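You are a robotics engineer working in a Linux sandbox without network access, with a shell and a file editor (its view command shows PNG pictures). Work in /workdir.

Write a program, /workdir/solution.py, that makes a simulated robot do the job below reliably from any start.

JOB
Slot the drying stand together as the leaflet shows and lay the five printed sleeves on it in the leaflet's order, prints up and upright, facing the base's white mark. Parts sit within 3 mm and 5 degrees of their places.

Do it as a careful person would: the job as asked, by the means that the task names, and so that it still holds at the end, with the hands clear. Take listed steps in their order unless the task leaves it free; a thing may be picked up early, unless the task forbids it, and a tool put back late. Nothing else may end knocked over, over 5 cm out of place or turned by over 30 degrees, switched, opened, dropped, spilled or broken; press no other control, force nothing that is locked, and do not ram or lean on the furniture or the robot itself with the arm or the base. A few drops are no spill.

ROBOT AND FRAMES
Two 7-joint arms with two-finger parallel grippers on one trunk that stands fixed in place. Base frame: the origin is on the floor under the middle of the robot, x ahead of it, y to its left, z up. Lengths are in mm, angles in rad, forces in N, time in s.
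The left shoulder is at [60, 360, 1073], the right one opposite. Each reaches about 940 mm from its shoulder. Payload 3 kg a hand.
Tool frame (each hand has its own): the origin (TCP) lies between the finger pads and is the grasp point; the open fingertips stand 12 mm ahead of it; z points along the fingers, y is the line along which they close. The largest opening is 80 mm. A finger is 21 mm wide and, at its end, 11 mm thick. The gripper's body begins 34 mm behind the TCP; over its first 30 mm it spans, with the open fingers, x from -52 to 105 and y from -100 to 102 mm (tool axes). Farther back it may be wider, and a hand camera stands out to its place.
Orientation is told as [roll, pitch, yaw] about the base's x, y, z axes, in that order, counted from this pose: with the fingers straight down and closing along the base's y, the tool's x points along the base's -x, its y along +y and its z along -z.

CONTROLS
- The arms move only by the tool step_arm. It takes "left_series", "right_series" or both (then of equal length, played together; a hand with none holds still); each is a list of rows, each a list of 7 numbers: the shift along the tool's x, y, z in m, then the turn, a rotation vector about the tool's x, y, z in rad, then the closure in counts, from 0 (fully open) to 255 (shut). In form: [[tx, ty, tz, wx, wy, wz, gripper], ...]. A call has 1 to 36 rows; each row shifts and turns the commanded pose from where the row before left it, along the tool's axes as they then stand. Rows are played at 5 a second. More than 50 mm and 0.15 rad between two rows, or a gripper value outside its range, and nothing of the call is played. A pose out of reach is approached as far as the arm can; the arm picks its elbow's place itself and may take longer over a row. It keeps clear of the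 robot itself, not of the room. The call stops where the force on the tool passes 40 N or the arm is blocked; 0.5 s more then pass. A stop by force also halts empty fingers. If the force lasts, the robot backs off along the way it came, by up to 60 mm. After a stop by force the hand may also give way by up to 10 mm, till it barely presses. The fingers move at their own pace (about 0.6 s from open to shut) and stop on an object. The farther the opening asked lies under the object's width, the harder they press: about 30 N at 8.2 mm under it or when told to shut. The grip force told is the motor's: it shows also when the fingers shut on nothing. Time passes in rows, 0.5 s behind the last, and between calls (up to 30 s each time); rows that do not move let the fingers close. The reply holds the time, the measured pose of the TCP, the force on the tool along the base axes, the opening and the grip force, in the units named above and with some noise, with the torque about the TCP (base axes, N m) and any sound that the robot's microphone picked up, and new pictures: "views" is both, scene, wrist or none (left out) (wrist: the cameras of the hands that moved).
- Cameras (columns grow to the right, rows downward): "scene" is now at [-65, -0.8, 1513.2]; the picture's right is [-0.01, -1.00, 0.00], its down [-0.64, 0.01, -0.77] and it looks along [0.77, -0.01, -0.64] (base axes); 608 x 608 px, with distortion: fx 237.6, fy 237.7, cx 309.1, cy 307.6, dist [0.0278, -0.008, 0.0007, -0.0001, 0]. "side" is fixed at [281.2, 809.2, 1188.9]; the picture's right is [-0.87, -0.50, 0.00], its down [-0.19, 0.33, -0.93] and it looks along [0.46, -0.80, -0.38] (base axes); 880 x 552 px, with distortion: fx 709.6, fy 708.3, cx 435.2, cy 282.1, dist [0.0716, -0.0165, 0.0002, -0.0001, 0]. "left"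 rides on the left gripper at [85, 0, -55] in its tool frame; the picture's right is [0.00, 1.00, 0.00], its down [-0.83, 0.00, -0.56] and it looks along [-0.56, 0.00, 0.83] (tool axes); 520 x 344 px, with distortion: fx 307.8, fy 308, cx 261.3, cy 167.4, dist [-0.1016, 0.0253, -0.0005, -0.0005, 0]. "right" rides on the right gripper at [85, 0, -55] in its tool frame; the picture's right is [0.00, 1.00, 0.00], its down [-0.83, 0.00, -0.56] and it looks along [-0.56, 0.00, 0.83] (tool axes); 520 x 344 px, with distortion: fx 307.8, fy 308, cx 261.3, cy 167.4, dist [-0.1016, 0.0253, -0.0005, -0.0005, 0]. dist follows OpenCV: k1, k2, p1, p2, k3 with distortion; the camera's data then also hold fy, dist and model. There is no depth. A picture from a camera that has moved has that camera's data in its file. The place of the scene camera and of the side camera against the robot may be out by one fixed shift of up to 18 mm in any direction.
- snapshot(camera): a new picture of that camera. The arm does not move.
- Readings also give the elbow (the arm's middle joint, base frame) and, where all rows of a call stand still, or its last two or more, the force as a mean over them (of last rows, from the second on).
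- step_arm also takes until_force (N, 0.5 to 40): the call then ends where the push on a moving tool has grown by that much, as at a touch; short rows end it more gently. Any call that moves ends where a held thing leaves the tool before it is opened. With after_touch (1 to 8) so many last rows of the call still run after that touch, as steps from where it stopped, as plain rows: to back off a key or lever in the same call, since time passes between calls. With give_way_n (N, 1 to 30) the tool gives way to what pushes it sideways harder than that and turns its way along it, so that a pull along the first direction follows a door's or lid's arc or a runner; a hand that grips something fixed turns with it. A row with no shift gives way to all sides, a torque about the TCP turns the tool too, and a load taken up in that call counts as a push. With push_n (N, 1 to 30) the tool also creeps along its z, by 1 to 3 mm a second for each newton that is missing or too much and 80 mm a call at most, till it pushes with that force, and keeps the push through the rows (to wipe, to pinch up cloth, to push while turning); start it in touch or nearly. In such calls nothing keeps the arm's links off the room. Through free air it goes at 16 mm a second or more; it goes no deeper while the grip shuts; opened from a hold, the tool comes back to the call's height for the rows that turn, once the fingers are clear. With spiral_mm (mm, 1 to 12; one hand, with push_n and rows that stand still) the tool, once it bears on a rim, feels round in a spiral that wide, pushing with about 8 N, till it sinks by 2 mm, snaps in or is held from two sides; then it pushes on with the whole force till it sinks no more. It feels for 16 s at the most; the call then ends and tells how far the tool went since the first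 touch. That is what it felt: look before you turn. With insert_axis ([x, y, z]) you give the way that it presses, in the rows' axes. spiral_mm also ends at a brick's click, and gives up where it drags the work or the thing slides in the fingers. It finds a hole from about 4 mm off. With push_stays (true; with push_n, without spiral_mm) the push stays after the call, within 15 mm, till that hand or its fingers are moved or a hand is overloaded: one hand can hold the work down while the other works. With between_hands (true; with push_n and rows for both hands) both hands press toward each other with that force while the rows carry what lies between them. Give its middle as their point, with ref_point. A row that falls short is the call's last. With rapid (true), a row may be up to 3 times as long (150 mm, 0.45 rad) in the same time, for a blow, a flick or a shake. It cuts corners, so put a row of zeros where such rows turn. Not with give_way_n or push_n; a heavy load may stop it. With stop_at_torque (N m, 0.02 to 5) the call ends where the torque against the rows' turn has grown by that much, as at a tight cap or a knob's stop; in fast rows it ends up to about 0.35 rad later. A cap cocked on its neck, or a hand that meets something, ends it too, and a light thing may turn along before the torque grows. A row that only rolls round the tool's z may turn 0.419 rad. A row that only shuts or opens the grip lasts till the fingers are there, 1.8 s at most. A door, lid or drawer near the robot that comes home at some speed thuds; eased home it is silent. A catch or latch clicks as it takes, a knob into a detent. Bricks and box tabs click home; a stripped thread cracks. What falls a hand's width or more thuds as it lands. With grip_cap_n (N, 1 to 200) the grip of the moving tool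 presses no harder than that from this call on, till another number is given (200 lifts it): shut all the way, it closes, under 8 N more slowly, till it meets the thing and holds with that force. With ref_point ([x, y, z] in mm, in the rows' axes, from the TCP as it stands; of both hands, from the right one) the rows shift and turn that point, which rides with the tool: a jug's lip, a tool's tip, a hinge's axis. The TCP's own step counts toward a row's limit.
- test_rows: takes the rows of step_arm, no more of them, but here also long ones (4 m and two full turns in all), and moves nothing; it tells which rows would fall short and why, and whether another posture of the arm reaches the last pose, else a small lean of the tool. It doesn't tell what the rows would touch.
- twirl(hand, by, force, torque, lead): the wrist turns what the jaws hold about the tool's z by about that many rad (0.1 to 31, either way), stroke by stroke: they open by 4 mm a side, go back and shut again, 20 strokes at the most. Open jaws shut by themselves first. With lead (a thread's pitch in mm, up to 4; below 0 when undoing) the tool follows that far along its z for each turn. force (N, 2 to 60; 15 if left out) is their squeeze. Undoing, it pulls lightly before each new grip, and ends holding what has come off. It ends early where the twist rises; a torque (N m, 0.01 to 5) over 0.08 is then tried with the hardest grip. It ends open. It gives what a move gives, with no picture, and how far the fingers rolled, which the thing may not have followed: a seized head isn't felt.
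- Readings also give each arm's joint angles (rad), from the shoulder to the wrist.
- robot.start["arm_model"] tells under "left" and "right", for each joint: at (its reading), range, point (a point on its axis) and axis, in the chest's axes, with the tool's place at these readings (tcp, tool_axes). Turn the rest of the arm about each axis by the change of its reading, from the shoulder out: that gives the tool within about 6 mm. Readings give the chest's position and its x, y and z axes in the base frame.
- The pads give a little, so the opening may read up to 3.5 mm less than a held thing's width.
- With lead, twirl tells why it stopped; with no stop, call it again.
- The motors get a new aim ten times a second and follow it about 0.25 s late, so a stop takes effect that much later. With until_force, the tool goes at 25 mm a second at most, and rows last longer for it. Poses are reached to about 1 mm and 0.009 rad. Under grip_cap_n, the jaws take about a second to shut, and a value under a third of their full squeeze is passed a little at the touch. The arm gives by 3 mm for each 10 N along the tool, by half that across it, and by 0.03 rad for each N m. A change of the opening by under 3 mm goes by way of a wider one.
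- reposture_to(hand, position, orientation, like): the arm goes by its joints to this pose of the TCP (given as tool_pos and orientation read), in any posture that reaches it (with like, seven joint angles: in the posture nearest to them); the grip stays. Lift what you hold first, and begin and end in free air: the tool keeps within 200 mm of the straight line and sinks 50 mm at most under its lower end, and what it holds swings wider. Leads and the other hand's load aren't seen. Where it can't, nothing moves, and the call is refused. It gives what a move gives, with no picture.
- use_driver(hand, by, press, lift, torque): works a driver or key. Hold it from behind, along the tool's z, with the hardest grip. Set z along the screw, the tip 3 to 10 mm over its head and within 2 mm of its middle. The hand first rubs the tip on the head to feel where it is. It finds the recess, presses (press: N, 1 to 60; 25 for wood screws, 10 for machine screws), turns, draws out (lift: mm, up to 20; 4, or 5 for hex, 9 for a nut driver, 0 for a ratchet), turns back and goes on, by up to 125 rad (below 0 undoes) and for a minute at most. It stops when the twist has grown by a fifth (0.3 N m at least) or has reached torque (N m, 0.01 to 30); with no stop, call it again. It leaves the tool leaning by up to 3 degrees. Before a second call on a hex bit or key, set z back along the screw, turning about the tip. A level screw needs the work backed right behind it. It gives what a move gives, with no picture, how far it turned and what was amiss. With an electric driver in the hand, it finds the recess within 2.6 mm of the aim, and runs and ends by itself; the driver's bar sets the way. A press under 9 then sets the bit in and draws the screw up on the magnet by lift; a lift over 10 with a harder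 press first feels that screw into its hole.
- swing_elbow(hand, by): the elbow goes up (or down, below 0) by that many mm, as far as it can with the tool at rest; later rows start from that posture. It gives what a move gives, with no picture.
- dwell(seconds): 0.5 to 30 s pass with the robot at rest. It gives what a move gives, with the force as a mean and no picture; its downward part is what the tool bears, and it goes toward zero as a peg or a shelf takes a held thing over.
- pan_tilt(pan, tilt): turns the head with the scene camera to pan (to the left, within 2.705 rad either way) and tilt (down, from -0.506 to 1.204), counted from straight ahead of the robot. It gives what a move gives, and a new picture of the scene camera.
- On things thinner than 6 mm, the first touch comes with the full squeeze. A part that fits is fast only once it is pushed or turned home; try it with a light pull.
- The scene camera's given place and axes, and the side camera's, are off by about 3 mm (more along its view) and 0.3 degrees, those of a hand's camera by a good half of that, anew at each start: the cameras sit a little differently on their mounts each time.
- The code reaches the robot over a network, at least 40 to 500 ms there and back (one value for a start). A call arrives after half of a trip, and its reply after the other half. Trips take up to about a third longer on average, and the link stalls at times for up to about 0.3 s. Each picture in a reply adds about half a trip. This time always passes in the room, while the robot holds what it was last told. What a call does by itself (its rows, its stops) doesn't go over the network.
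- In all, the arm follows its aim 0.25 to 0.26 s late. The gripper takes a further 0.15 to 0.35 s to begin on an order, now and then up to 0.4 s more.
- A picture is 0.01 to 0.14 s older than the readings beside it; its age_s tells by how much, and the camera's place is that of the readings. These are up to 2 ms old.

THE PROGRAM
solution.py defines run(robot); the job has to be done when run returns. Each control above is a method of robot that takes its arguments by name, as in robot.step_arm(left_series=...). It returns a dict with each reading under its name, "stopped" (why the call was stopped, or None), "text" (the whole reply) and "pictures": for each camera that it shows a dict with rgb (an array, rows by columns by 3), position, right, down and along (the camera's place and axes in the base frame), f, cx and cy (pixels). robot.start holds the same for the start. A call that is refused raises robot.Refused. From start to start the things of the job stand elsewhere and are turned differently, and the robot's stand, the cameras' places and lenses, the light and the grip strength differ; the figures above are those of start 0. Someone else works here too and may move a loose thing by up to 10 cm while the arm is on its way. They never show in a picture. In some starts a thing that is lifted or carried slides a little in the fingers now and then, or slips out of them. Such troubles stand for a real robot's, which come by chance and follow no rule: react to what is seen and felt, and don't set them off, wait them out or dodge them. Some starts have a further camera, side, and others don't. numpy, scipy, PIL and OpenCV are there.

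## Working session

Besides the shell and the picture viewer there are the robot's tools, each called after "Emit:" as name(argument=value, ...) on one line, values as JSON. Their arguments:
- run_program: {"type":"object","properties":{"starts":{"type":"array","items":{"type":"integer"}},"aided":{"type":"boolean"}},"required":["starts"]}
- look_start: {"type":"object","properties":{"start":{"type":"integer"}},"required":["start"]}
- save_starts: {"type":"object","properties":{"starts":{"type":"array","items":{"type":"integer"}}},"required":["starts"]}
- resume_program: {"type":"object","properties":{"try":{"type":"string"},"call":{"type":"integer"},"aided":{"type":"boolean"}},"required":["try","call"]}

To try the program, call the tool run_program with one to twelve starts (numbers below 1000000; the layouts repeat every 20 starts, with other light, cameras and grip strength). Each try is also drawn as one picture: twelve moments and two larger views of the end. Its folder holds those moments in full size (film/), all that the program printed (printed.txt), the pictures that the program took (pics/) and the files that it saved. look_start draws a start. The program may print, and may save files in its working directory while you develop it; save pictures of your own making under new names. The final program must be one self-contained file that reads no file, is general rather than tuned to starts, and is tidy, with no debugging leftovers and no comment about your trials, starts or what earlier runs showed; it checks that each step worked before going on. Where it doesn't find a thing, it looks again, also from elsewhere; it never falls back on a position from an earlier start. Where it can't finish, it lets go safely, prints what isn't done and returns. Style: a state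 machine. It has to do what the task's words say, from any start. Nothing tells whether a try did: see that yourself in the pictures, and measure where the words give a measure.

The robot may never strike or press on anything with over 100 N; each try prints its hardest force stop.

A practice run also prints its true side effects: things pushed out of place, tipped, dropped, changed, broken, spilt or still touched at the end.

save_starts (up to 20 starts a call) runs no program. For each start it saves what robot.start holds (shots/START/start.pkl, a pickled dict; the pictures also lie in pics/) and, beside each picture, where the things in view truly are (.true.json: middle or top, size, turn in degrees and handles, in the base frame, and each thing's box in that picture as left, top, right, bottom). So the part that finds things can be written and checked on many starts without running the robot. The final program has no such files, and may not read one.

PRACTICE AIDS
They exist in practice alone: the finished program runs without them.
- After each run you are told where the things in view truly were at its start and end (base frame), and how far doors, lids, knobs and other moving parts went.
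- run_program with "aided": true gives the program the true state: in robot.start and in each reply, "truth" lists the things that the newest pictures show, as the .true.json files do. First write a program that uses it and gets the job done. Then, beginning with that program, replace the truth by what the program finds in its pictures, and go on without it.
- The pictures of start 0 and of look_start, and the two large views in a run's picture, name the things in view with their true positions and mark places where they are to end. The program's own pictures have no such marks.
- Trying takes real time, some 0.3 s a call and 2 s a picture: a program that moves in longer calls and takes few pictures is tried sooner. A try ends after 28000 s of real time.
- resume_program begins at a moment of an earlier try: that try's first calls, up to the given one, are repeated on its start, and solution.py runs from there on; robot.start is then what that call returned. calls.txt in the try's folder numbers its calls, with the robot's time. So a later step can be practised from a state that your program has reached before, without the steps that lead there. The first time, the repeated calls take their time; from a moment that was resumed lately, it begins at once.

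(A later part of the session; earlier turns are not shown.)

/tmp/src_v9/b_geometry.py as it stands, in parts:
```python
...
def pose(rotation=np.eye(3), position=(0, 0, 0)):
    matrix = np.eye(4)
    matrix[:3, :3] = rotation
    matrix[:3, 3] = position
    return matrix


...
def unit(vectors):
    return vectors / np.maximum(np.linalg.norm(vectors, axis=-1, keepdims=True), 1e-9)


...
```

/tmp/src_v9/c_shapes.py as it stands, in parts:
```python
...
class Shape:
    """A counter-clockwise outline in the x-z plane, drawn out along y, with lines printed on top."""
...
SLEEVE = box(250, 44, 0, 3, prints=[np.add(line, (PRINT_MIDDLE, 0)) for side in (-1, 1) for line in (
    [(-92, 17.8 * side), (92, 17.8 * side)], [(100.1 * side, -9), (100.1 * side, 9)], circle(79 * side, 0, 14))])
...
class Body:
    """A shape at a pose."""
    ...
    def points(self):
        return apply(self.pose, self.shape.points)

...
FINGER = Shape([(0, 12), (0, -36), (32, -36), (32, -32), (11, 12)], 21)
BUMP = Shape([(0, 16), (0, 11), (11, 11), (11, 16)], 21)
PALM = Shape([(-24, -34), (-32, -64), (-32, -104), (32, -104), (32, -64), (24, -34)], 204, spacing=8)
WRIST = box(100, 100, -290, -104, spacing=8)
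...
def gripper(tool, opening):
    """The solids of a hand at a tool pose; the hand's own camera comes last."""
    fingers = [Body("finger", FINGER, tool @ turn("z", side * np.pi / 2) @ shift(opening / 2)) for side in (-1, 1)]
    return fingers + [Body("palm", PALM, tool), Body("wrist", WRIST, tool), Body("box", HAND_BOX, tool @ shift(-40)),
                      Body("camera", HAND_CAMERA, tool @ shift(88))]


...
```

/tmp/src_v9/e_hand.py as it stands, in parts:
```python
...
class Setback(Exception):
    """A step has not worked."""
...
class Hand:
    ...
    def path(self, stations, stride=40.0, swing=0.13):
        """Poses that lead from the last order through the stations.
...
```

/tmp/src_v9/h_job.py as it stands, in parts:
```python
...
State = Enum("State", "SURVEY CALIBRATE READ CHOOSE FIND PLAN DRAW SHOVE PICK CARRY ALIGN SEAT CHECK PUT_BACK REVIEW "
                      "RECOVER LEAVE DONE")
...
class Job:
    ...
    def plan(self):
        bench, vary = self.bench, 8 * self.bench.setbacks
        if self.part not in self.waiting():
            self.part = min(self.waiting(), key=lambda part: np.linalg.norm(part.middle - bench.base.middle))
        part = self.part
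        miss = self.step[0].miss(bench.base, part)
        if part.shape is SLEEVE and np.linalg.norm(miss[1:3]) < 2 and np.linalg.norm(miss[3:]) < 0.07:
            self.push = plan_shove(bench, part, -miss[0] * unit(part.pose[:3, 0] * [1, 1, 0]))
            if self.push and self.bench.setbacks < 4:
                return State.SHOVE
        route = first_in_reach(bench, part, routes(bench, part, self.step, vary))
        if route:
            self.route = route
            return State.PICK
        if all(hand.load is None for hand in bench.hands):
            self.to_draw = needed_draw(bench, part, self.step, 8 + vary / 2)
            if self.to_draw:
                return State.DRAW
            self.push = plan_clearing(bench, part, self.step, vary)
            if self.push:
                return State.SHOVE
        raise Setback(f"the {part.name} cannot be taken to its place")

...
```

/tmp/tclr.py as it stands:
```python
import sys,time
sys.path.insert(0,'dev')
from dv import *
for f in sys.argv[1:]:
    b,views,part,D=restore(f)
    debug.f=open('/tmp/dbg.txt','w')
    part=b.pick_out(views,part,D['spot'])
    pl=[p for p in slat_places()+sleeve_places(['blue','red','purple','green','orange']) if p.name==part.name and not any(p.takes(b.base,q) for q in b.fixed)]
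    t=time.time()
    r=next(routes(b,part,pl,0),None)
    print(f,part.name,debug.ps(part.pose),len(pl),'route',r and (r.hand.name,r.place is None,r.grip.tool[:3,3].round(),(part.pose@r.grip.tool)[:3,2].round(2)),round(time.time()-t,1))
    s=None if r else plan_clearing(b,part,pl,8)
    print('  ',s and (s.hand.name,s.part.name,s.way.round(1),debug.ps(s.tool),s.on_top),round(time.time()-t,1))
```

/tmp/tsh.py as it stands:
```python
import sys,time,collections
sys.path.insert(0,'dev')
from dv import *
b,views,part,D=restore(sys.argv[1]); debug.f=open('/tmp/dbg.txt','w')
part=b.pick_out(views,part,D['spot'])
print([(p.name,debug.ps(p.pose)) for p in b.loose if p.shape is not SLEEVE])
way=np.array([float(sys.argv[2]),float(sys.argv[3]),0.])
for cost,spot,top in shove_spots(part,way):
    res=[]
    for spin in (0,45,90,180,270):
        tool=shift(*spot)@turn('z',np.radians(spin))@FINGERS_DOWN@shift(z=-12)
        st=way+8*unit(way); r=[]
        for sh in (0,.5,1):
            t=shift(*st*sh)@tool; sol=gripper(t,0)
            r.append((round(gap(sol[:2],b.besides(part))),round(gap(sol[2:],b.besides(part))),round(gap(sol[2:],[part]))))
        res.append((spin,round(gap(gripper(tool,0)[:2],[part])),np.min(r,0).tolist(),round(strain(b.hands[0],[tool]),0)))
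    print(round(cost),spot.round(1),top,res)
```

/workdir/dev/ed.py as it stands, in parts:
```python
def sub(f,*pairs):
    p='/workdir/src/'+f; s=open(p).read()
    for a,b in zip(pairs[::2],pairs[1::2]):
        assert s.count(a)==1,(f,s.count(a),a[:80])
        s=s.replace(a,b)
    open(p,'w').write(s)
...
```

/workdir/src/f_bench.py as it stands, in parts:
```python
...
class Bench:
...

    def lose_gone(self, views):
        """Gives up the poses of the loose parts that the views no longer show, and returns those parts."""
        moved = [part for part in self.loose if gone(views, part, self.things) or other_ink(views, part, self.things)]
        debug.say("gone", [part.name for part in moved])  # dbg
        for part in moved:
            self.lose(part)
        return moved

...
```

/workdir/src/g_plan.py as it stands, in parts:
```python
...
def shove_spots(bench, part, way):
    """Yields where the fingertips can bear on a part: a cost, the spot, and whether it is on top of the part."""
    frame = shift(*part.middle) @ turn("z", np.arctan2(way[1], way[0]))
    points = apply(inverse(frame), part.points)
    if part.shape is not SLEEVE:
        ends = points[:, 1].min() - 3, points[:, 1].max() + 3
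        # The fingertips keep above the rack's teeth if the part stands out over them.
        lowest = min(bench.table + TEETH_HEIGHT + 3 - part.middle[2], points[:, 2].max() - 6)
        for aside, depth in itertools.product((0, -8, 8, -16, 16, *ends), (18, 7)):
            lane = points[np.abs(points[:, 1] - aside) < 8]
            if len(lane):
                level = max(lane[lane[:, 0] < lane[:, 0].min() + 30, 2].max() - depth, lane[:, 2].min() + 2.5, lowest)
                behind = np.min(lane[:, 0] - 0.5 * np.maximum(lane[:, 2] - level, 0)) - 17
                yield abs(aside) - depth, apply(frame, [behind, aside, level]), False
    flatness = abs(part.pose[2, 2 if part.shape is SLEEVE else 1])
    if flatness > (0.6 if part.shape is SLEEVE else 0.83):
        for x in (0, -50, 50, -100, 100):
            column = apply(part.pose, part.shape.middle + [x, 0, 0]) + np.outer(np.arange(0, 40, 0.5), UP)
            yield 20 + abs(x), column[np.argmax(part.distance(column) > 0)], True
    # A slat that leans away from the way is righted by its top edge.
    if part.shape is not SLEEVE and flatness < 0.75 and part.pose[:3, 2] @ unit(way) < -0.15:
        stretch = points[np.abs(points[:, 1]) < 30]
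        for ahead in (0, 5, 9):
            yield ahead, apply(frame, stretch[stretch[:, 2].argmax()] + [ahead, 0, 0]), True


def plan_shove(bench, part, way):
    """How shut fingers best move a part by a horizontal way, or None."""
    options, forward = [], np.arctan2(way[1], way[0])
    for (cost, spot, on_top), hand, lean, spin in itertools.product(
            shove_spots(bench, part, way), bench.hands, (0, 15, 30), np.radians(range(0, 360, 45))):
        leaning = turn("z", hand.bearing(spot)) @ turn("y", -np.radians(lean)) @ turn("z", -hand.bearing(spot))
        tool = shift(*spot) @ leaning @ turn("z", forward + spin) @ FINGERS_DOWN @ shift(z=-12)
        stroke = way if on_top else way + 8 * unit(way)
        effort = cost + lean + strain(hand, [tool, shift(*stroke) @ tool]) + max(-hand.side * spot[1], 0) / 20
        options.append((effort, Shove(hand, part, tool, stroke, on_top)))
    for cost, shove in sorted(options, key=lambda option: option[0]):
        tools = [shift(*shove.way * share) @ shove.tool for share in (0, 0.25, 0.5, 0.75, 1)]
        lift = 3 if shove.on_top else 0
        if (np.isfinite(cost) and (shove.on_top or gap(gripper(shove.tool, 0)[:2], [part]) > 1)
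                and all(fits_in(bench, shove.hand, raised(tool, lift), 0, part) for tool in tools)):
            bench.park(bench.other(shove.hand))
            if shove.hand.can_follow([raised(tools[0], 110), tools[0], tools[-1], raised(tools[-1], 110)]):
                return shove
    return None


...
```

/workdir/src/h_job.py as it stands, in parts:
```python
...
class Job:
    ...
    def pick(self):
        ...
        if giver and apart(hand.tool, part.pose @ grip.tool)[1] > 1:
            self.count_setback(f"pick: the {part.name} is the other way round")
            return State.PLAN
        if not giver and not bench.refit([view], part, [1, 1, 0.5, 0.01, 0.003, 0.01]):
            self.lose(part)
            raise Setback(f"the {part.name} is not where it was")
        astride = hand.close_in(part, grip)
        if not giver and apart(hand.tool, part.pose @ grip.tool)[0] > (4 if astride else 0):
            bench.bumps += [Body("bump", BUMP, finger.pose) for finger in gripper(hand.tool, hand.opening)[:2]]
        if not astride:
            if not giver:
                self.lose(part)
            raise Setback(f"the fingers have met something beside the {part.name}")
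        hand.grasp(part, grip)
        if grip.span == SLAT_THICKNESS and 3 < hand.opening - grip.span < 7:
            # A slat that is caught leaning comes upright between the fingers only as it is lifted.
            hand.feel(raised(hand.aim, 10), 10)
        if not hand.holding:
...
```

Emit:
run_program(starts=[183,186,187,160,188,189,190,191], aided=true)

```text
start 183: the program ran to its end; ended at 984 s after 499 calls; force stops 0; side effects: none; picture: runs/044_start183/film.png
truly, at the start (base frame, mm): stand base middle [598.0, -50.0, 753.0], turned -91.0 degrees; cross bearer middle [621.0, 224.0, 772.0], turned 0.0 degrees; cross bearer middle [621.0, 188.0, 772.0], turned 0.0 degrees; cross bearer middle [620.0, 152.0, 772.0], turned 0.0 degrees; toothed rail middle [621.0, 296.0, 776.0], turned 0.0 degrees; side guard middle [621.0, 368.0, 776.0], turned 0.0 degrees; toothed rail middle [621.0, 260.0, 776.0], turned 0.0 degrees; side guard middle [621.0, 332.0, 776.0], turned 0.0 degrees; orange printed sleeve middle [682.0, -378.0, 759.0], turned -87.0 degrees; green printed sleeve middle [478.0, -390.0, 759.0], turned -87.0 degrees; purple printed sleeve middle [750.0, -374.0, 759.0], turned -87.0 degrees; red printed sleeve middle [614.0, -382.0, 759.0], turned -87.0 degrees; blue printed sleeve middle [546.0, -386.0, 759.0], turned -87.0 degrees; slat board middle [621.0, 260.0, 749.0], turned -90.0 degrees; sleeve board middle [614.0, -382.0, 749.0], turned -87.0 degrees; leaflet middle [928.0, -23.0, 873.0], turned -92.0 degrees
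truly, at the end (base frame, mm): stand base middle [597.0, -49.0, 753.0], turned -91.0 degrees; cross bearer middle [497.0, -48.0, 779.0], turned 89.0 degrees; cross bearer middle [597.0, -49.0, 779.0], turned 89.0 degrees; cross bearer middle [697.0, -51.0, 779.0], turned 89.0 degrees; toothed rail middle [596.0, -119.0, 803.0], turned -1.0 degrees; side guard middle [595.0, -182.0, 803.0], turned -1.0 degrees; toothed rail middle [599.0, 20.0, 803.0], turned -1.0 degrees; side guard middle [600.0, 83.0, 803.0], turned 179.0 degrees; orange printed sleeve middle [682.0, -378.0, 759.0], turned -87.0 degrees; green printed sleeve middle [478.0, -390.0, 759.0], turned -87.0 degrees; purple printed sleeve middle [750.0, -374.0, 759.0], turned -87.0 degrees; red printed sleeve middle [614.0, -382.0, 759.0], turned -87.0 degrees; blue printed sleeve middle [546.0, -386.0, 759.0], turned -87.0 degrees; sleeve board middle [614.0, -382.0, 749.0], turned -87.0 degrees
carry: the bearer has left the fingers
carry: the bearer has left the fingers
carry: the bearer has left the fingers
carry: the bearer has left the fingers
carry: the rail has left the fingers
carry: the rail has left the fingers
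carry: the guard has left the fingers
carry: the guard has left the fingers
all done

start 186: the program ran to its end; ended at 640 s after 356 calls; force stops 0; side effects: none; picture: runs/044_start186/film.png
truly, at the start (base frame, mm): stand base middle [687.0, -1.0, 753.0], turned -92.0 degrees; cross bearer middle [672.0, 277.0, 772.0], turned 3.0 degrees; cross bearer middle [674.0, 241.0, 772.0], turned 3.0 degrees; cross bearer middle [676.0, 205.0, 772.0], turned 3.0 degrees; toothed rail middle [667.0, 349.0, 776.0], turned 3.0 degrees; side guard middle [663.0, 421.0, 776.0], turned 3.0 degrees; toothed rail middle [669.0, 313.0, 776.0], turned 3.0 degrees; side guard middle [665.0, 385.0, 776.0], turned 3.0 degrees; orange printed sleeve middle [722.0, -339.0, 759.0], turned -92.0 degrees; green printed sleeve middle [518.0, -333.0, 759.0], turned -92.0 degrees; purple printed sleeve middle [790.0, -341.0, 759.0], turned -92.0 degrees; red printed sleeve middle [654.0, -337.0, 759.0], turned -92.0 degrees; blue printed sleeve middle [586.0, -335.0, 759.0], turned -92.0 degrees; sleeve board middle [654.0, -337.0, 749.0], turned -92.0 degrees; slat board middle [669.0, 313.0, 749.0], turned -87.0 degrees
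truly, at the end (base frame, mm): stand base middle [687.0, -1.0, 753.0], turned -92.0 degrees; cross bearer middle [587.0, 3.0, 779.0], turned -93.0 degrees; cross bearer middle [687.0, -1.0, 779.0], turned -93.0 degrees; cross bearer middle [787.0, -6.0, 779.0], turned -93.0 degrees; toothed rail middle [684.0, -71.0, 803.0], turned -2.0 degrees; side guard middle [681.0, -135.0, 803.0], turned 178.0 degrees; toothed rail middle [691.0, 69.0, 803.0], turned -2.0 degrees; side guard middle [693.0, 131.0, 803.0], turned -2.0 degrees; orange printed sleeve middle [722.0, -339.0, 759.0], turned -92.0 degrees; green printed sleeve middle [518.0, -333.0, 759.0], turned -92.0 degrees; purple printed sleeve middle [790.0, -341.0, 759.0], turned -92.0 degrees; red printed sleeve middle [654.0, -337.0, 759.0], turned -92.0 degrees; blue printed sleeve middle [586.0, -335.0, 759.0], turned -92.0 degrees
carry: the bearer has left the fingers
carry: the rail has left the fingers
carry: the guard has left the fingers
all done

start 187: the program ran to its end; ended at 829 s after 433 calls; force stops 0; side effects: none; picture: runs/044_start187/film.png
truly, at the start (base frame, mm): stand base middle [589.0, -63.0, 753.0], turned -91.0 degrees; cross bearer middle [578.0, 227.0, 772.0], turned 1.0 degrees; cross bearer middle [579.0, 191.0, 772.0], turned 1.0 degrees; cross bearer middle [579.0, 155.0, 772.0], turned 1.0 degrees; toothed rail middle [577.0, 299.0, 776.0], turned 1.0 degrees; side guard middle [576.0, 370.0, 776.0], turned 1.0 degrees; toothed rail middle [578.0, 263.0, 776.0], turned 1.0 degrees; side guard middle [577.0, 335.0, 776.0], turned 1.0 degrees; orange printed sleeve middle [632.0, -363.0, 759.0], turned -89.0 degrees; green printed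 sleeve middle [428.0, -365.0, 759.0], turned -89.0 degrees; purple printed sleeve middle [700.0, -362.0, 759.0], turned -89.0 degrees; red printed sleeve middle [564.0, -364.0, 759.0], turned -89.0 degrees; blue printed sleeve middle [496.0, -365.0, 759.0], turned -89.0 degrees; sleeve board middle [564.0, -364.0, 749.0], turned -89.0 degrees; slat board middle [578.0, 263.0, 749.0], turned -89.0 degrees; leaflet middle [911.0, -31.0, 873.0], turned -85.0 degrees
truly, at the end (base frame, mm): stand base middle [588.0, -62.0, 753.0], turned -91.0 degrees; cross bearer middle [488.0, -61.0, 779.0], turned 89.0 degrees; cross bearer middle [588.0, -62.0, 779.0], turned -91.0 degrees; cross bearer middle [688.0, -63.0, 779.0], turned 89.0 degrees; toothed rail middle [587.0, -132.0, 803.0], turned -1.0 degrees; side guard middle [586.0, -195.0, 803.0], turned 179.0 degrees; toothed rail middle [589.0, 8.0, 803.0], turned -1.0 degrees; side guard middle [590.0, 71.0, 803.0], turned 179.0 degrees; orange printed sleeve middle [632.0, -363.0, 759.0], turned -89.0 degrees; green printed sleeve middle [428.0, -365.0, 759.0], turned -89.0 degrees; purple printed sleeve middle [700.0, -362.0, 759.0], turned -89.0 degrees; red printed sleeve middle [564.0, -364.0, 759.0], turned -89.0 degrees; blue printed sleeve middle [496.0, -365.0, 759.0], turned -89.0 degrees; sleeve board middle [564.0, -364.0, 749.0], turned -89.0 degrees; slat board middle [578.0, 262.0, 749.0], turned -89.0 degrees
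carry: the bearer has left the fingers
carry: the bearer has left the fingers
pick: the bearer has left the fingers
carry: the rail has left the fingers
carry: the guard has left the fingers
carry: the guard has left the fingers
all done

start 160: the program ran to its end; ended at 412 s after 171 calls; force stops 0; side effects: none; picture: runs/044_start160/film.png
truly, at the start (base frame, mm): stand base middle [730.0, -9.0, 753.0], turned -4.0 degrees; cross bearer middle [762.0, 274.0, 772.0], turned 0.0 degrees; cross bearer middle [762.0, 238.0, 772.0], turned 0.0 degrees; cross bearer middle [762.0, 202.0, 772.0], turned 0.0 degrees; toothed rail middle [762.0, 346.0, 776.0], turned 0.0 degrees; side guard middle [762.0, 418.0, 776.0], turned 0.0 degrees; toothed rail middle [762.0, 310.0, 776.0], turned 0.0 degrees; side guard middle [762.0, 382.0, 776.0], turned 0.0 degrees; orange printed sleeve middle [842.0, -330.0, 759.0], turned -93.0 degrees; green printed sleeve middle [639.0, -318.0, 759.0], turned -93.0 degrees; purple printed sleeve middle [910.0, -333.0, 759.0], turned -93.0 degrees; red printed sleeve middle [775.0, -326.0, 759.0], turned -93.0 degrees; blue printed sleeve middle [707.0, -322.0, 759.0], turned -93.0 degrees; slat board middle [762.0, 310.0, 749.0], turned -90.0 degrees
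truly, at the end (base frame, mm): stand base middle [730.0, -9.0, 753.0], turned -4.0 degrees; cross bearer middle [762.0, 274.0, 772.0], turned 0.0 degrees; cross bearer middle [762.0, 241.0, 772.0], turned 0.0 degrees; cross bearer middle [795.0, 217.0, 772.0], turned 0.0 degrees; toothed rail middle [762.0, 346.0, 776.0], turned 0.0 degrees; side guard middle [762.0, 418.0, 776.0], turned 0.0 degrees; toothed rail middle [762.0, 310.0, 776.0], turned 0.0 degrees; side guard middle [762.0, 382.0, 776.0], turned 0.0 degrees; orange printed sleeve middle [842.0, -330.0, 759.0], turned -93.0 degrees; green printed sleeve middle [639.0, -318.0, 759.0], turned -93.0 degrees; purple printed sleeve middle [910.0, -333.0, 759.0], turned -93.0 degrees; red printed sleeve middle [775.0, -326.0, 759.0], turned -93.0 degrees; blue printed sleeve middle [707.0, -322.0, 759.0], turned -93.0 degrees
carry: the bearer has left the fingers
shove: the bearer has to be moved
plan: the bearer cannot be taken to its place
plan: the bearer cannot be taken to its place
plan: the bearer cannot be taken to its place
plan: the bearer cannot be taken to its place
plan: the bearer cannot be taken to its place
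plan: the bearer cannot be taken to its place
plan: the bearer cannot be taken to its place
plan: the bearer cannot be taken to its place
plan: the bearer cannot be taken to its place
plan: the bearer cannot be taken to its place
too many setbacks in a row
not done: bearer, bearer, bearer, rail, rail, guard, guard

start 188: the program ran to its end; ended at 1050 s after 537 calls; force stops 0; side effects: none; picture: runs/044_start188/film.png
truly, at the start (base frame, mm): stand base middle [564.0, -60.0, 753.0], turned -93.0 degrees; cross bearer middle [562.0, 224.0, 772.0], turned 0.0 degrees; cross bearer middle [562.0, 188.0, 772.0], turned 0.0 degrees; cross bearer middle [562.0, 152.0, 772.0], turned 0.0 degrees; toothed rail middle [562.0, 296.0, 776.0], turned 0.0 degrees; side guard middle [562.0, 368.0, 776.0], turned 0.0 degrees; toothed rail middle [562.0, 260.0, 776.0], turned 0.0 degrees; side guard middle [562.0, 332.0, 776.0], turned 0.0 degrees; orange printed sleeve middle [654.0, -372.0, 759.0], turned -92.0 degrees; green printed sleeve middle [450.0, -364.0, 759.0], turned -92.0 degrees; purple printed sleeve middle [722.0, -374.0, 759.0], turned -92.0 degrees; red printed sleeve middle [586.0, -369.0, 759.0], turned -92.0 degrees; blue printed sleeve middle [518.0, -367.0, 759.0], turned -92.0 degrees; slat board middle [562.0, 260.0, 749.0], turned -90.0 degrees; sleeve board middle [586.0, -369.0, 749.0], turned -92.0 degrees
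truly, at the end (base frame, mm): stand base middle [563.0, -59.0, 753.0], turned -92.0 degrees; cross bearer middle [463.0, -55.0, 779.0], turned -93.0 degrees; cross bearer middle [563.0, -59.0, 779.0], turned -93.0 degrees; cross bearer middle [663.0, -63.0, 779.0], turned 87.0 degrees; toothed rail middle [560.0, -129.0, 803.0], turned -2.0 degrees; side guard middle [557.0, -191.0, 803.0], turned -2.0 degrees; toothed rail middle [566.0, 11.0, 803.0], turned -2.0 degrees; side guard middle [569.0, 74.0, 803.0], turned -2.0 degrees; orange printed sleeve middle [654.0, -372.0, 759.0], turned -92.0 degrees; green printed sleeve middle [450.0, -364.0, 759.0], turned -92.0 degrees; purple printed sleeve middle [722.0, -374.0, 759.0], turned -92.0 degrees; red printed sleeve middle [586.0, -369.0, 759.0], turned -92.0 degrees; blue printed sleeve middle [518.0, -367.0, 759.0], turned -92.0 degrees; sleeve board middle [586.0, -369.0, 749.0], turned -92.0 degrees; slat board middle [562.0, 260.0, 749.0], turned -90.0 degrees
carry: the bearer has left the fingers
shove: the bearer has to be moved
shove: the bearer has to be moved
shove: the bearer has to be moved
shove: the bearer has to be moved
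carry: the bearer has left the fingers
carry: the rail has left the fingers
carry: the rail has left the fingers
carry: the guard has left the fingers
all done

start 189: the program ran to its end; ended at 1294 s after 670 calls; force stops 1, the hardest at 40 N; side effects: none; picture: runs/044_start189/film.png
truly, at the start (base frame, mm): stand base middle [497.0, -46.0, 753.0], turned -86.0 degrees; cross bearer middle [512.0, 224.0, 772.0], turned 0.0 degrees; cross bearer middle [512.0, 188.0, 772.0], turned 0.0 degrees; cross bearer middle [512.0, 152.0, 772.0], turned 0.0 degrees; toothed rail middle [512.0, 296.0, 776.0], turned 0.0 degrees; side guard middle [512.0, 368.0, 776.0], turned 0.0 degrees; toothed rail middle [512.0, 260.0, 776.0], turned 0.0 degrees; side guard middle [512.0, 332.0, 776.0], turned 0.0 degrees; orange printed sleeve middle [592.0, -386.0, 759.0], turned -92.0 degrees; green printed sleeve middle [388.0, -378.0, 759.0], turned -92.0 degrees; purple printed sleeve middle [660.0, -389.0, 759.0], turned -92.0 degrees; red printed sleeve middle [524.0, -384.0, 759.0], turned -92.0 degrees; blue printed sleeve middle [456.0, -381.0, 759.0], turned -92.0 degrees; sleeve board middle [524.0, -384.0, 749.0], turned -92.0 degrees; slat board middle [512.0, 260.0, 749.0], turned -90.0 degrees; leaflet middle [824.0, -37.0, 873.0], turned -87.0 degrees
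truly, at the end (base frame, mm): stand base middle [497.0, -46.0, 753.0], turned -86.0 degrees; cross bearer middle [397.0, -53.0, 779.0], turned -86.0 degrees; cross bearer middle [497.0, -46.0, 779.0], turned -86.0 degrees; cross bearer middle [597.0, -39.0, 779.0], turned -86.0 degrees; toothed rail middle [502.0, -116.0, 803.0], turned 4.0 degrees; side guard middle [482.0, 413.0, 744.0], turned 0.0 degrees; toothed rail middle [492.0, 24.0, 803.0], turned 4.0 degrees; side guard middle [488.0, 86.0, 803.0], turned 4.0 degrees; orange printed sleeve middle [592.0, -386.0, 759.0], turned -92.0 degrees; green printed sleeve middle [388.0, -378.0, 759.0], turned -92.0 degrees; purple printed sleeve middle [660.0, -389.0, 759.0], turned -92.0 degrees; red printed sleeve middle [524.0, -384.0, 759.0], turned -92.0 degrees; blue printed sleeve middle [456.0, -381.0, 759.0], turned -92.0 degrees; sleeve board middle [524.0, -384.0, 749.0], turned -92.0 degrees; slat board middle [512.0, 255.0, 749.0], turned -90.0 degrees; green t-shirt middle [548.0, 588.0, 766.0]
carry: the bearer has left the fingers
carry: the bearer has left the fingers
shove: the bearer has to be moved
carry: the guard has left the fingers
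shove: the guard has to be moved
carry: the guard has left the fingers
carry: the guard has left the fingers
pick: the fingers have met something beside the guard
pick: the fingers have met something beside the guard
pick: the fingers have met something beside the guard
pick: the fingers have met something beside the guard
pick: the fingers have met something beside the guard
pick: the fingers have met something beside the guard
shove: the guard has to be moved
pick: the fingers have met something beside the guard
pick: the fingers have met something beside the guard
shove: the guard has to be moved
too many setbacks in a row
not done: guard

start 190: the program ran to its end; ended at 684 s after 398 calls; force stops 0; side effects: none; picture: runs/044_start190/film.png
truly, at the start (base frame, mm): stand base middle [594.0, 147.0, 753.0], turned -92.0 degrees; cross bearer middle [603.0, 422.0, 772.0], turned -1.0 degrees; cross bearer middle [602.0, 386.0, 772.0], turned -1.0 degrees; cross bearer middle [602.0, 350.0, 772.0], turned -1.0 degrees; toothed rail middle [604.0, 494.0, 776.0], turned -1.0 degrees; side guard middle [605.0, 566.0, 776.0], turned -1.0 degrees; toothed rail middle [603.0, 458.0, 776.0], turned -1.0 degrees; side guard middle [604.0, 530.0, 776.0], turned -1.0 degrees; orange printed sleeve middle [702.0, -181.0, 759.0], turned -95.0 degrees; green printed sleeve middle [499.0, -162.0, 759.0], turned -95.0 degrees; purple printed sleeve middle [770.0, -188.0, 759.0], turned -95.0 degrees; red printed sleeve middle [634.0, -175.0, 759.0], turned -95.0 degrees; blue printed sleeve middle [566.0, -169.0, 759.0], turned -95.0 degrees; sleeve board middle [634.0, -175.0, 749.0], turned -95.0 degrees; slat board middle [603.0, 458.0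, 749.0], turned -91.0 degrees
truly, at the end (base frame, mm): stand base middle [593.0, 148.0, 753.0], turned -92.0 degrees; cross bearer middle [493.0, 152.0, 779.0], turned 88.0 degrees; cross bearer middle [593.0, 149.0, 779.0], turned -92.0 degrees; cross bearer middle [693.0, 145.0, 779.0], turned 88.0 degrees; toothed rail middle [591.0, 79.0, 803.0], turned -2.0 degrees; side guard middle [589.0, 16.0, 803.0], turned -2.0 degrees; toothed rail middle [595.0, 219.0, 803.0], turned -2.0 degrees; side guard middle [597.0, 282.0, 803.0], turned -2.0 degrees; orange printed sleeve middle [702.0, -181.0, 759.0], turned -95.0 degrees; green printed sleeve middle [499.0, -162.0, 759.0], turned -95.0 degrees; purple printed sleeve middle [770.0, -188.0, 759.0], turned -95.0 degrees; red printed sleeve middle [634.0, -175.0, 759.0], turned -95.0 degrees; blue printed sleeve middle [566.0, -169.0, 759.0], turned -95.0 degrees; slat board middle [603.0, 458.0, 749.0], turned -91.0 degrees
carry: the bearer has left the fingers
carry: the bearer has left the fingers
carry: the rail has left the fingers
carry: the guard has left the fingers
carry: the guard has left the fingers
all done

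start 191: the program ran to its end; ended at 1014 s after 600 calls; force stops 0; side effects: none; picture: runs/044_start191/film.png
truly, at the start (base frame, mm): stand base middle [565.0, 96.0, 753.0], turned -86.0 degrees; cross bearer middle [562.0, 374.0, 772.0], turned 0.0 degrees; cross bearer middle [562.0, 338.0, 772.0], turned 0.0 degrees; cross bearer middle [562.0, 302.0, 772.0], turned 0.0 degrees; toothed rail middle [562.0, 446.0, 776.0], turned 0.0 degrees; side guard middle [562.0, 518.0, 776.0], turned 0.0 degrees; toothed rail middle [562.0, 410.0, 776.0], turned 0.0 degrees; side guard middle [562.0, 482.0, 776.0], turned 0.0 degrees; orange printed sleeve middle [658.0, -210.0, 759.0], turned -90.0 degrees; green printed sleeve middle [454.0, -210.0, 759.0], turned -90.0 degrees; purple printed sleeve middle [726.0, -210.0, 759.0], turned -90.0 degrees; red printed sleeve middle [590.0, -210.0, 759.0], turned -90.0 degrees; blue printed sleeve middle [522.0, -210.0, 759.0], turned -90.0 degrees; slat board middle [562.0, 410.0, 749.0], turned -90.0 degrees; sleeve board middle [590.0, -210.0, 749.0], turned -90.0 degrees
truly, at the end (base frame, mm): stand base middle [565.0, 96.0, 753.0], turned -86.0 degrees; cross bearer middle [465.0, 90.0, 779.0], turned -86.0 degrees; cross bearer middle [565.0, 96.0, 779.0], turned -86.0 degrees; cross bearer middle [665.0, 103.0, 779.0], turned 94.0 degrees; toothed rail middle [569.0, 26.0, 803.0], turned 4.0 degrees; side guard middle [557.0, 229.0, 803.0], turned -176.0 degrees; toothed rail middle [561.0, 166.0, 803.0], turned 4.0 degrees; side guard middle [573.0, -36.0, 803.0], turned 4.0 degrees; orange printed sleeve middle [658.0, -210.0, 759.0], turned -90.0 degrees; green printed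 sleeve middle [454.0, -210.0, 759.0], turned -90.0 degrees; purple printed sleeve middle [726.0, -210.0, 759.0], turned -90.0 degrees; red printed sleeve middle [590.0, -210.0, 759.0], turned -90.0 degrees; blue printed sleeve middle [522.0, -210.0, 759.0], turned -90.0 degrees; slat board middle [562.0, 410.0, 749.0], turned -90.0 degrees
carry: the bearer has left the fingers
carry: the bearer has left the fingers
pick: the fingers have met something beside the bearer
carry: the rail has left the fingers
carry: the guard has left the fingers
pick: the fingers have met something beside the guard
pick: the fingers have met something beside the guard
shove: the guard has to be moved
carry: the guard has left the fingers
all done
```

```bash
cd /workdir; F='grep -v "best_fit\|truth\|NEW"'; grep -v "best_fit\|truth\|NEW" runs/044_start189/log.txt | awk '/INJECT guard/{f=1} f' | grep -i "setback\|shove left\|shove right\|sought\|INJECT\|stopped\|push_n\|plan guard" | cut -c1-165 | tail -44; echo; for s in 188 160; do grep -v "best_fit\|truth\|NEW" runs/044_start$s/log.txt | awk '/INJECT/{f=1} f' | grep -i "shove left\|shove right\|sought\|INJECT\|^PICK\|met some\|until_force': 4\|plan bearer" | cut -c1-130 | sed -n '1,22p'; echo; done; ls runs/044_start189/*seek.jpg
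```

```text
   sought guard (512.5,391.8,744.6|-179.7,90.2) 0.84 848
PLAN guard call=457 t=854.1 wall=778
   plan guard left pass grip [-80.   9.  28.] [[-1.0, -0.0, -0.0], [0.0, -1.0, -0.0]] 65 slack [47, 137]
     #469 left n=4 to [592.5 420.1 753.5] err [-0.1 -0.   6.3] [-0.25  0.1   0.06] F[0.5, -0.1, -0.9] open 65.2 g0.0 {'until_force': 5} stopped in row 3 (left hand):
   SETBACK pick: the fingers have met something beside the guard
   sought guard (512.6,391.8,744.7|0.3,90.0) 0.87 817
PLAN guard call=488 t=915.9 wall=823
   plan guard left pass grip [-80.  -9.  28.] [[-1.0, 0.0, -0.0], [0.0, 1.0, -0.0]] 65 slack [88, 167]
     #495 left n=4 to [432.3 419.7 754.1] err [-1.2 -0.6  5.6] [-0.2   0.22 -0.14] F[-0.5, 0.8, 1.6] open 65.1 g0.2 {'until_force': 5} stopped in row 4 (left hand): 
   SETBACK pick: the fingers have met something beside the guard
   sought guard (512.7,391.7,744.5|-179.7,90.4) 0.88 834
PLAN guard call=510 t=958.2 wall=858
   plan guard left pass grip [-115.    9.   28.] [[0.99, 0.12, 0.0], [0.12, -0.99, -0.0]] 65 slack [189, 134]
     #516 left n=4 to [627.2 420.8 753.5] err [1.  0.4 7.6] [0.13 0.   0.1 ] F[-0.6, 0.0, 0.2] open 65.1 g0.1 {'until_force': 5} stopped in row 4 (left hand): the fo
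   SETBACK pick: the fingers have met something beside the guard
   sought guard (512.6,391.7,744.6|-179.7,90.3) 0.88 865
PLAN guard call=537 t=1007.5 wall=896
   plan guard left pass grip [115.   9.  28.] [[-0.99, -0.12, -0.0], [0.12, -0.99, -0.0]] 65 slack [37, 179]
     #545 left n=4 to [397.5 419.1 753.5] err [0.8 0.3 7.6] [-0.    0.01 -0.07] F[-0.1, 0.1, 0.0] open 65.2 g0.1 {'until_force': 5} stopped in row 3 (left hand): the
   SETBACK pick: the fingers have met something beside the guard
   sought guard (512.6,391.7,744.7|-179.7,90.3) 0.83 817
PLAN guard call=565 t=1066.5 wall=937
   plan guard left pass grip [-48.   9.  28.] [[1.0, -0.0, 0.0], [-0.0, -1.0, -0.0]] 65 slack [180, 187]
   shove left guard [-38.   -0.2  -0. ] (667.4,420.4,755.4|135.3,180.0) False
   SETBACK shove: the guard has to be moved
   sought guard (481.8,391.9,744.6|0.2,90.2) 0.87 780
PLAN guard call=587 t=1116.5 wall=974
   plan guard left pass grip [ 48.  -11.5  28. ] [[0.99, 0.12, -0.0], [-0.12, 0.99, -0.0]] 65 slack [45, 160]
     #594 left n=4 to [529.5 420.  755.9] err [0.2 1.1 5.4] [-0.28  0.02  0.29] F[-0.1, 0.5, 0.5] open 64.7 g0.1 {'until_force': 5} stopped in row 4 (left hand): the
   SETBACK pick: the fingers have met something beside the guard
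   sought guard (481.7,391.9,744.8|0.2,90.4) 0.91 865
PLAN guard call=612 t=1167.9 wall=1018
   plan guard left pass grip [-115.   -9.   28.] [[1.0, 0.0, -0.0], [-0.0, 1.0, -0.0]] 65 slack [29, 183]
     #621 left n=4 to [366.9 419.7 753.9] err [0.1 0.6 6.2] [ 0.24 -0.18  0.31] F[-0.1, -0.1, 0.1] open 64.8 g0.1 {'until_force': 5} stopped in row 4 (left hand): th
   SETBACK pick: the fingers have met something beside the guard
   sought guard (481.9,391.9,744.6|-179.8,90.2) 0.88 825
PLAN guard call=641 t=1229.2 wall=1063
   plan guard left pass grip [48.  9. 28.] [[1.0, -0.0, 0.0], [-0.0, -1.0, -0.0]] 65 slack [86, 182]
   shove left guard [  0.1 -38.   -0. ] (489.6,467.7,755.4|-179.8,180.0) False
   SETBACK shove: the guard has to be moved
     #648 left n=8 to [490.4 429.5 755.7] err [-0.4 26.3  0.2] [-0.    0.13  0.05] F[-0.1, -0.9, -0.4] open 0.0 g32.8 {'until_force': 4} stopped in row 4 (left hand)
   sought guard (481.7,385.0,744.9|-179.8,90.9) 0.88 742
PLAN guard call=664 t=1276.5 wall=1106
   plan guard left pass grip [48.  9. 28.] [[1.0, -0.0, 0.0], [-0.0, -1.0, -0.0]] 65 slack [94, 182]

   INJECT bearer 1 15
   sought bearer (563.8,147.8,757.2|-180.0,52.8) 0.91 716
PLAN bearer call=96 t=159.7 wall=145
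   plan bearer left pass grip [80.   0.  29.5] [[1.0, -0.0, 0.0], [-0.0, -0.94, -0.34]] 46 slack [208, 145]
   plan bearer left pass grip [115.    0.   29.5] [[1.0, -0.0, 0.0], [-0.0, -0.94, -0.34]] 46 slack [123, 114]
   shove left bearer [-58.  -0.  -0.] (736.1,158.9,773.2|-180.0,180.0) False
     #105 left n=12 to [678.3 159.3 773. ] err [-0.3 -1.2 -0. ] [ 0.23 -0.07 -0.03] F[0.1, 0.1, 0.6] open 0.0 g23.5 {'until_force'
   sought bearer (518.1,148.0,757.6|179.9,52.6) 0.85 1100
PLAN bearer call=119 t=208.5 wall=194
   plan bearer left pass grip [115.    9.   29.5] [[1.0, -0.0, 0.0], [-0.0, -0.99, -0.14]] 46 slack [178, 117]
   shove left bearer [ -0. -38.   0.] (367.2,211.0,785.5|134.9,180.0) False
     #125 left n=8 to [365.9 173.6 786.8] err [-1.  -0.2  1.5] [ 0.14  0.13 -0.01] F[0.0, 0.8, -0.5] open 0.2 g23.4 {'until_force'
   sought bearer (522.6,147.7,757.6|-0.0,52.9) 0.88 1204
PLAN bearer call=140 t=254.4 wall=252
   plan bearer left pass grip [-115.    -9.    29.5] [[-1.0, 0.0, -0.0], [0.0, 0.99, -0.14]] 46 slack [138, 117]
   shove left bearer [-38.   0.   0.] (696.7,166.5,776.5|90.0,180.0) False
     #146 left n=8 to [659.1 166.2 776.1] err [-0.6 -1.1 -0.9] [-0.23  0.1  -0.15] F[0.4, 0.7, -0.3] open 0.0 g23.8 {'until_force'
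   sought bearer (489.8,147.8,757.5|-179.8,52.7) 0.87 1214
PLAN bearer call=161 t=306.0 wall=309
   plan bearer left pass grip [115.    0.   29.5] [[-0.99, -0.11, -0.04], [0.12, -0.93, -0.34]] 46 slack [123, 110]
PICK bearer call=162 t=306.0 wall=315
PLAN bearer call=184 t=357.5 wall=343

   INJECT bearer 1 6
   sought bearer (763.3,198.5,758.2|0.2,52.8) 0.93 730
PLAN bearer call=81 t=139.4 wall=115
   plan bearer left pass grip [-48.    0.   23.8] [[-1.0, 0.0, -0.0], [0.0, 0.94, -0.34]] 57 slack [93, 41]
   plan bearer left pass grip [-115.     0.    29.5] [[-0.99, 0.11, -0.04], [0.12, 0.93, -0.34]] 46 slack [235, 3]
   plan bearer left pass grip [-115.     0.    29.5] [[-0.99, 0.11, -0.04], [0.12, 0.93, -0.34]] 46 slack [233, 3]
   plan bearer left pass grip [-80.   -4.5  29.5] [[-1.0, 0.0, -0.0], [0.0, 0.94, -0.34]] 46 slack [117, 11]
   plan bearer left  grip [-75.    0.   43.5] [[-1.0, 0.0, -0.0], [0.0, 0.41, -0.91]] 24 slack [236, 134]
   shove left bearer [38.   0.1  0. ] (589.2,217.0,778.0|90.2,180.0) False
     #93 left n=8 to [627.3 217.2 777.6] err [-0.8  0.  -1. ] [-0.13  0.05  0.04] F[-0.5, -0.1, 0.0] open 0.0 g30.6 {'until_force'
   sought bearer (795.6,198.6,758.2|0.2,52.4) 0.9 1070
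PLAN bearer call=108 t=198.4 wall=184
   plan bearer left pass grip [-48.    0.   23.8] [[-1.0, 0.0, -0.0], [0.0, 0.94, -0.34]] 57 slack [62, 41]
   plan bearer left pass grip [-80.    0.   29.5] [[-1.0, 0.0, -0.0], [0.0, 0.94, -0.34]] 46 slack [87, 10]
   plan bearer left pass grip [-115.     0.    29.5] [[-0.99, 0.11, -0.04], [0.12, 0.93, -0.34]] 46 slack [240, 3]
PLAN bearer call=114 t=226.2 wall=213
   plan bearer left pass grip [-48.    0.   23.8] [[-1.0, 0.0, -0.0], [0.0, 0.94, -0.34]] 57 slack [62, 41]
   plan bearer left pass grip [-80.    0.   29.5] [[-1.0, 0.0, -0.0], [0.0, 0.94, -0.34]] 46 slack [87, 10]
   plan bearer left pass grip [-115.     0.    29.5] [[-0.99, 0.11, -0.04], [0.12, 0.93, -0.34]] 46 slack [240, 3]
PLAN bearer call=120 t=245.9 wall=247
   plan bearer left pass grip [-48.    0.   23.8] [[-1.0, 0.0, -0.0], [0.0, 0.94, -0.34]] 57 slack [62, 41]
   plan bearer left pass grip [-80.    0.   29.5] [[-1.0, 0.0, -0.0], [0.0, 0.94, -0.34]] 46 slack [87, 10]

runs/044_start189/d0096_seek.jpg
runs/044_start189/d0150_seek.jpg
runs/044_start189/d0169_seek.jpg
runs/044_start189/d0304_seek.jpg
runs/044_start189/d0328_seek.jpg
runs/044_start189/d0377_seek.jpg
runs/044_start189/d0407_seek.jpg
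runs/044_start189/d0435_seek.jpg
runs/044_start189/d0457_seek.jpg
runs/044_start189/d0488_seek.jpg
runs/044_start189/d0510_seek.jpg
runs/044_start189/d0537_seek.jpg
runs/044_start189/d0565_seek.jpg
runs/044_start189/d0587_seek.jpg
runs/044_start189/d0612_seek.jpg
runs/044_start189/d0641_seek.jpg
runs/044_start189/d0664_seek.jpg
```

View /workdir/runs/044_start189/d0457_seek.jpg

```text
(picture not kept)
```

```bash
cd /workdir; python3 - <<'E'
import sys; sys.path.insert(0,'dev')
from ed import *
sub('c_shapes.py','''BUMP = Shape([(0, 16), (0, 11), (11, 11), (11, 16)], 21)
''','''BUMP, RIDGE = (Shape([(0, 16), (0, 11), (11, 11), (11, 16)], length) for length in (21, 700))
''')
sub('f_bench.py','''    def lose_gone(self, views):
''','''    def note_bump(self, hand):
        """Marks what has stopped the fingertips.  What they meet again and again is taken to run along the part."""
        shape = BUMP if len(self.bumps) != 4 else RIDGE
        self.bumps += [Body("bump", shape, finger.pose) for finger in gripper(hand.tool, hand.opening)[:2]]

    def lose_gone(self, views):
''')
sub('h_job.py','''            bench.bumps += [Body("bump", BUMP, finger.pose) for finger in gripper(hand.tool, hand.opening)[:2]]
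''','''            bench.note_bump(hand)
''')
sub('g_plan.py','''        ends = points[:, 1].min() - 3, points[:, 1].max() + 3
''','''        ends = [end for beyond in (3, 5.5) for end in (points[:, 1].min() - beyond, points[:, 1].max() + beyond)]
''','''    if flatness > (0.6 if part.shape is SLEEVE else 0.83):
''','''    if flatness > (0.6 if part.shape is SLEEVE or abs(part.pose[:3, 0] @ unit(way)) > 0.7 else 0.83):
''','''way + 8 * unit(way)''','''way + 13 * unit(way)''')
E
grep -n "def gap" -A6 src/c_shapes.py; ls runs/044_start160/*seek.pkl; (for f in runs/044_start160/d0081_seek.pkl runs/044_start160/d0108_seek.pkl; do python3 /tmp/tclr.py $f & done; wait)
```

```text
181:def gap(bodies, others):
182-    """The least distance between two groups of bodies."""
183-    pairs = [(a, b) for a in bodies for b in others
184-             if a.distance(b.middle) < b.shape.radius + 30 and b.distance(a.middle) < a.shape.radius + 30]
185-    return min([30.0] + [min(a.distance(b.points).min(), b.distance(a.points).min()) for a, b in pairs])
186-
187-
runs/044_start160/d0081_seek.pkl
runs/044_start160/d0108_seek.pkl
runs/044_start160/d0081_seek.pkl bearer (763.3,198.5,758.2|0.2,52.8) 3 route None 1.5
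   ('left', 'bearer', array([-50. ,  -0.1,  -0. ]), '(763.2,217.4,790.6|135.2,180.0)', True) 7.9
runs/044_start160/d0108_seek.pkl bearer (795.6,198.6,758.2|0.2,52.4) 3 route None 1.5
   ('left', 'bearer', array([-95. ,  -0.3,  -0. ]), '(795.5,217.4,790.7|135.2,180.0)', True) 13.9
```

```bash
cd /workdir; sed -i 's/shove_spots(part,way)/shove_spots(b,part,way)/; s/round(strain(b.hands\[0\],\[tool\]),0)/float(round(strain(b.hands[0],[tool]),0)),bool(b.roomy(b.hands[0],tool,spot))/' /tmp/tsh.py; python3 /tmp/tsh.py runs/044_start160/d0081_seek.pkl -50 0 | grep -v " 9[0-9][0-9]\.\|\[9[0-9][0-9]"
```

```text
[('guard', '(762.3,417.9,748.7|0.1,0.4)'), ('guard', '(762.5,382.7,748.7|0.1,0.5)'), ('rail', '(762.6,346.2,749.1|0.1,0.2)'), ('rail', '(762.8,310.3,749.0|0.1,0.1)'), ('bearer', '(762.7,274.4,748.9|0.1,0.2)'), ('bearer', '(762.2,237.8,749.0|0.2,9.4)'), ('bearer', '(763.3,198.5,758.2|0.2,52.8)')]
7 [841.3 192.6 761.8] False [(0, -2, [18, 11, 17], inf, False), (45, -3, [20, 11, 17], inf, False), (90, 2, [30, 11, 17], inf, False), (180, -2, [18, 11, 17], inf, False), (270, 2, [30, 17, 24], inf, False)]
18 [841.3 192.6 761.8] False [(0, -2, [18, 11, 17], inf, False), (45, -3, [20, 11, 17], inf, False), (90, 2, [30, 11, 17], inf, False), (180, -2, [18, 11, 17], inf, False), (270, 2, [30, 17, 24], inf, False)]
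9 [840.3 190.1 763. ] False [(0, 1, [21, 12, 18], inf, False), (45, -1, [23, 12, 18], inf, False), (90, 4, [30, 12, 18], inf, False), (180, 1, [21, 12, 18], inf, False), (270, 4, [30, 20, 26], inf, False)]
20 [840.3 190.1 763. ] False [(0, 1, [21, 12, 18], inf, False), (45, -1, [23, 12, 18], inf, False), (90, 4, [30, 12, 18], inf, False), (180, 1, [21, 12, 18], inf, False), (270, 4, [30, 20, 26], inf, False)]
20 [763.2 217.4 778.6] True [(0, -4, [3, 20, 30], 1.0, True), (45, -4, [2, 21, 30], 2.0, True), (90, -4, [10, 28, 30], 3.0, True), (180, -4, [3, 20, 30], 2.0, True), (270, -4, [10, 28, 30], 1.0, True)]
70 [713.2 217.3 778.5] True [(0, -4, [3, 20, 30], 1.0, True), (45, -4, [2, 27, 30], 2.0, True), (90, -4, [10, 28, 30], 4.0, True), (180, -4, [3, 20, 30], 2.0, True), (270, -4, [10, 28, 30], 1.0, True)]
70 [813.2 217.6 778.7] True [(0, -4, [3, 20, 30], 2.0, True), (45, -4, [2, 21, 30], 3.0, True), (90, -4, [10, 28, 30], 4.0, True), (180, -4, [3, 20, 30], 4.0, True), (270, -4, [10, 28, 30], 2.0, True)]
120 [663.2 217.2 778.4] True [(0, -4, [3, 20, 30], 1.0, True), (45, -4, [2, 28, 30], 2.0, True), (90, -4, [10, 28, 30], 5.0, True), (180, -4, [3, 20, 30], 2.0, True), (270, -4, [10, 28, 30], 1.0, True)]
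120 [863.2 217.7 778.7] True [(0, -4, [3, 20, 30], inf, False), (45, -4, [2, 21, 30], inf, False), (90, -4, [10, 28, 30], inf, False), (180, -4, [3, 20, 30], inf, False), (270, -4, [10, 28, 30], inf, False)]
```

```bash
cd /workdir; python3 - <<'E'
import sys; sys.path.insert(0,'dev')
from ed import *
sub('h_job.py','''                return State.SHOVE
        raise Setback(f"the {part.name} cannot be taken to its place")
''','''                return State.SHOVE
        bench.bumps, bench.shoves = [], []
        raise Setback(f"the {part.name} cannot be taken to its place")
''')
E
python3 dev/build.py
```

```text
2242 lines
```

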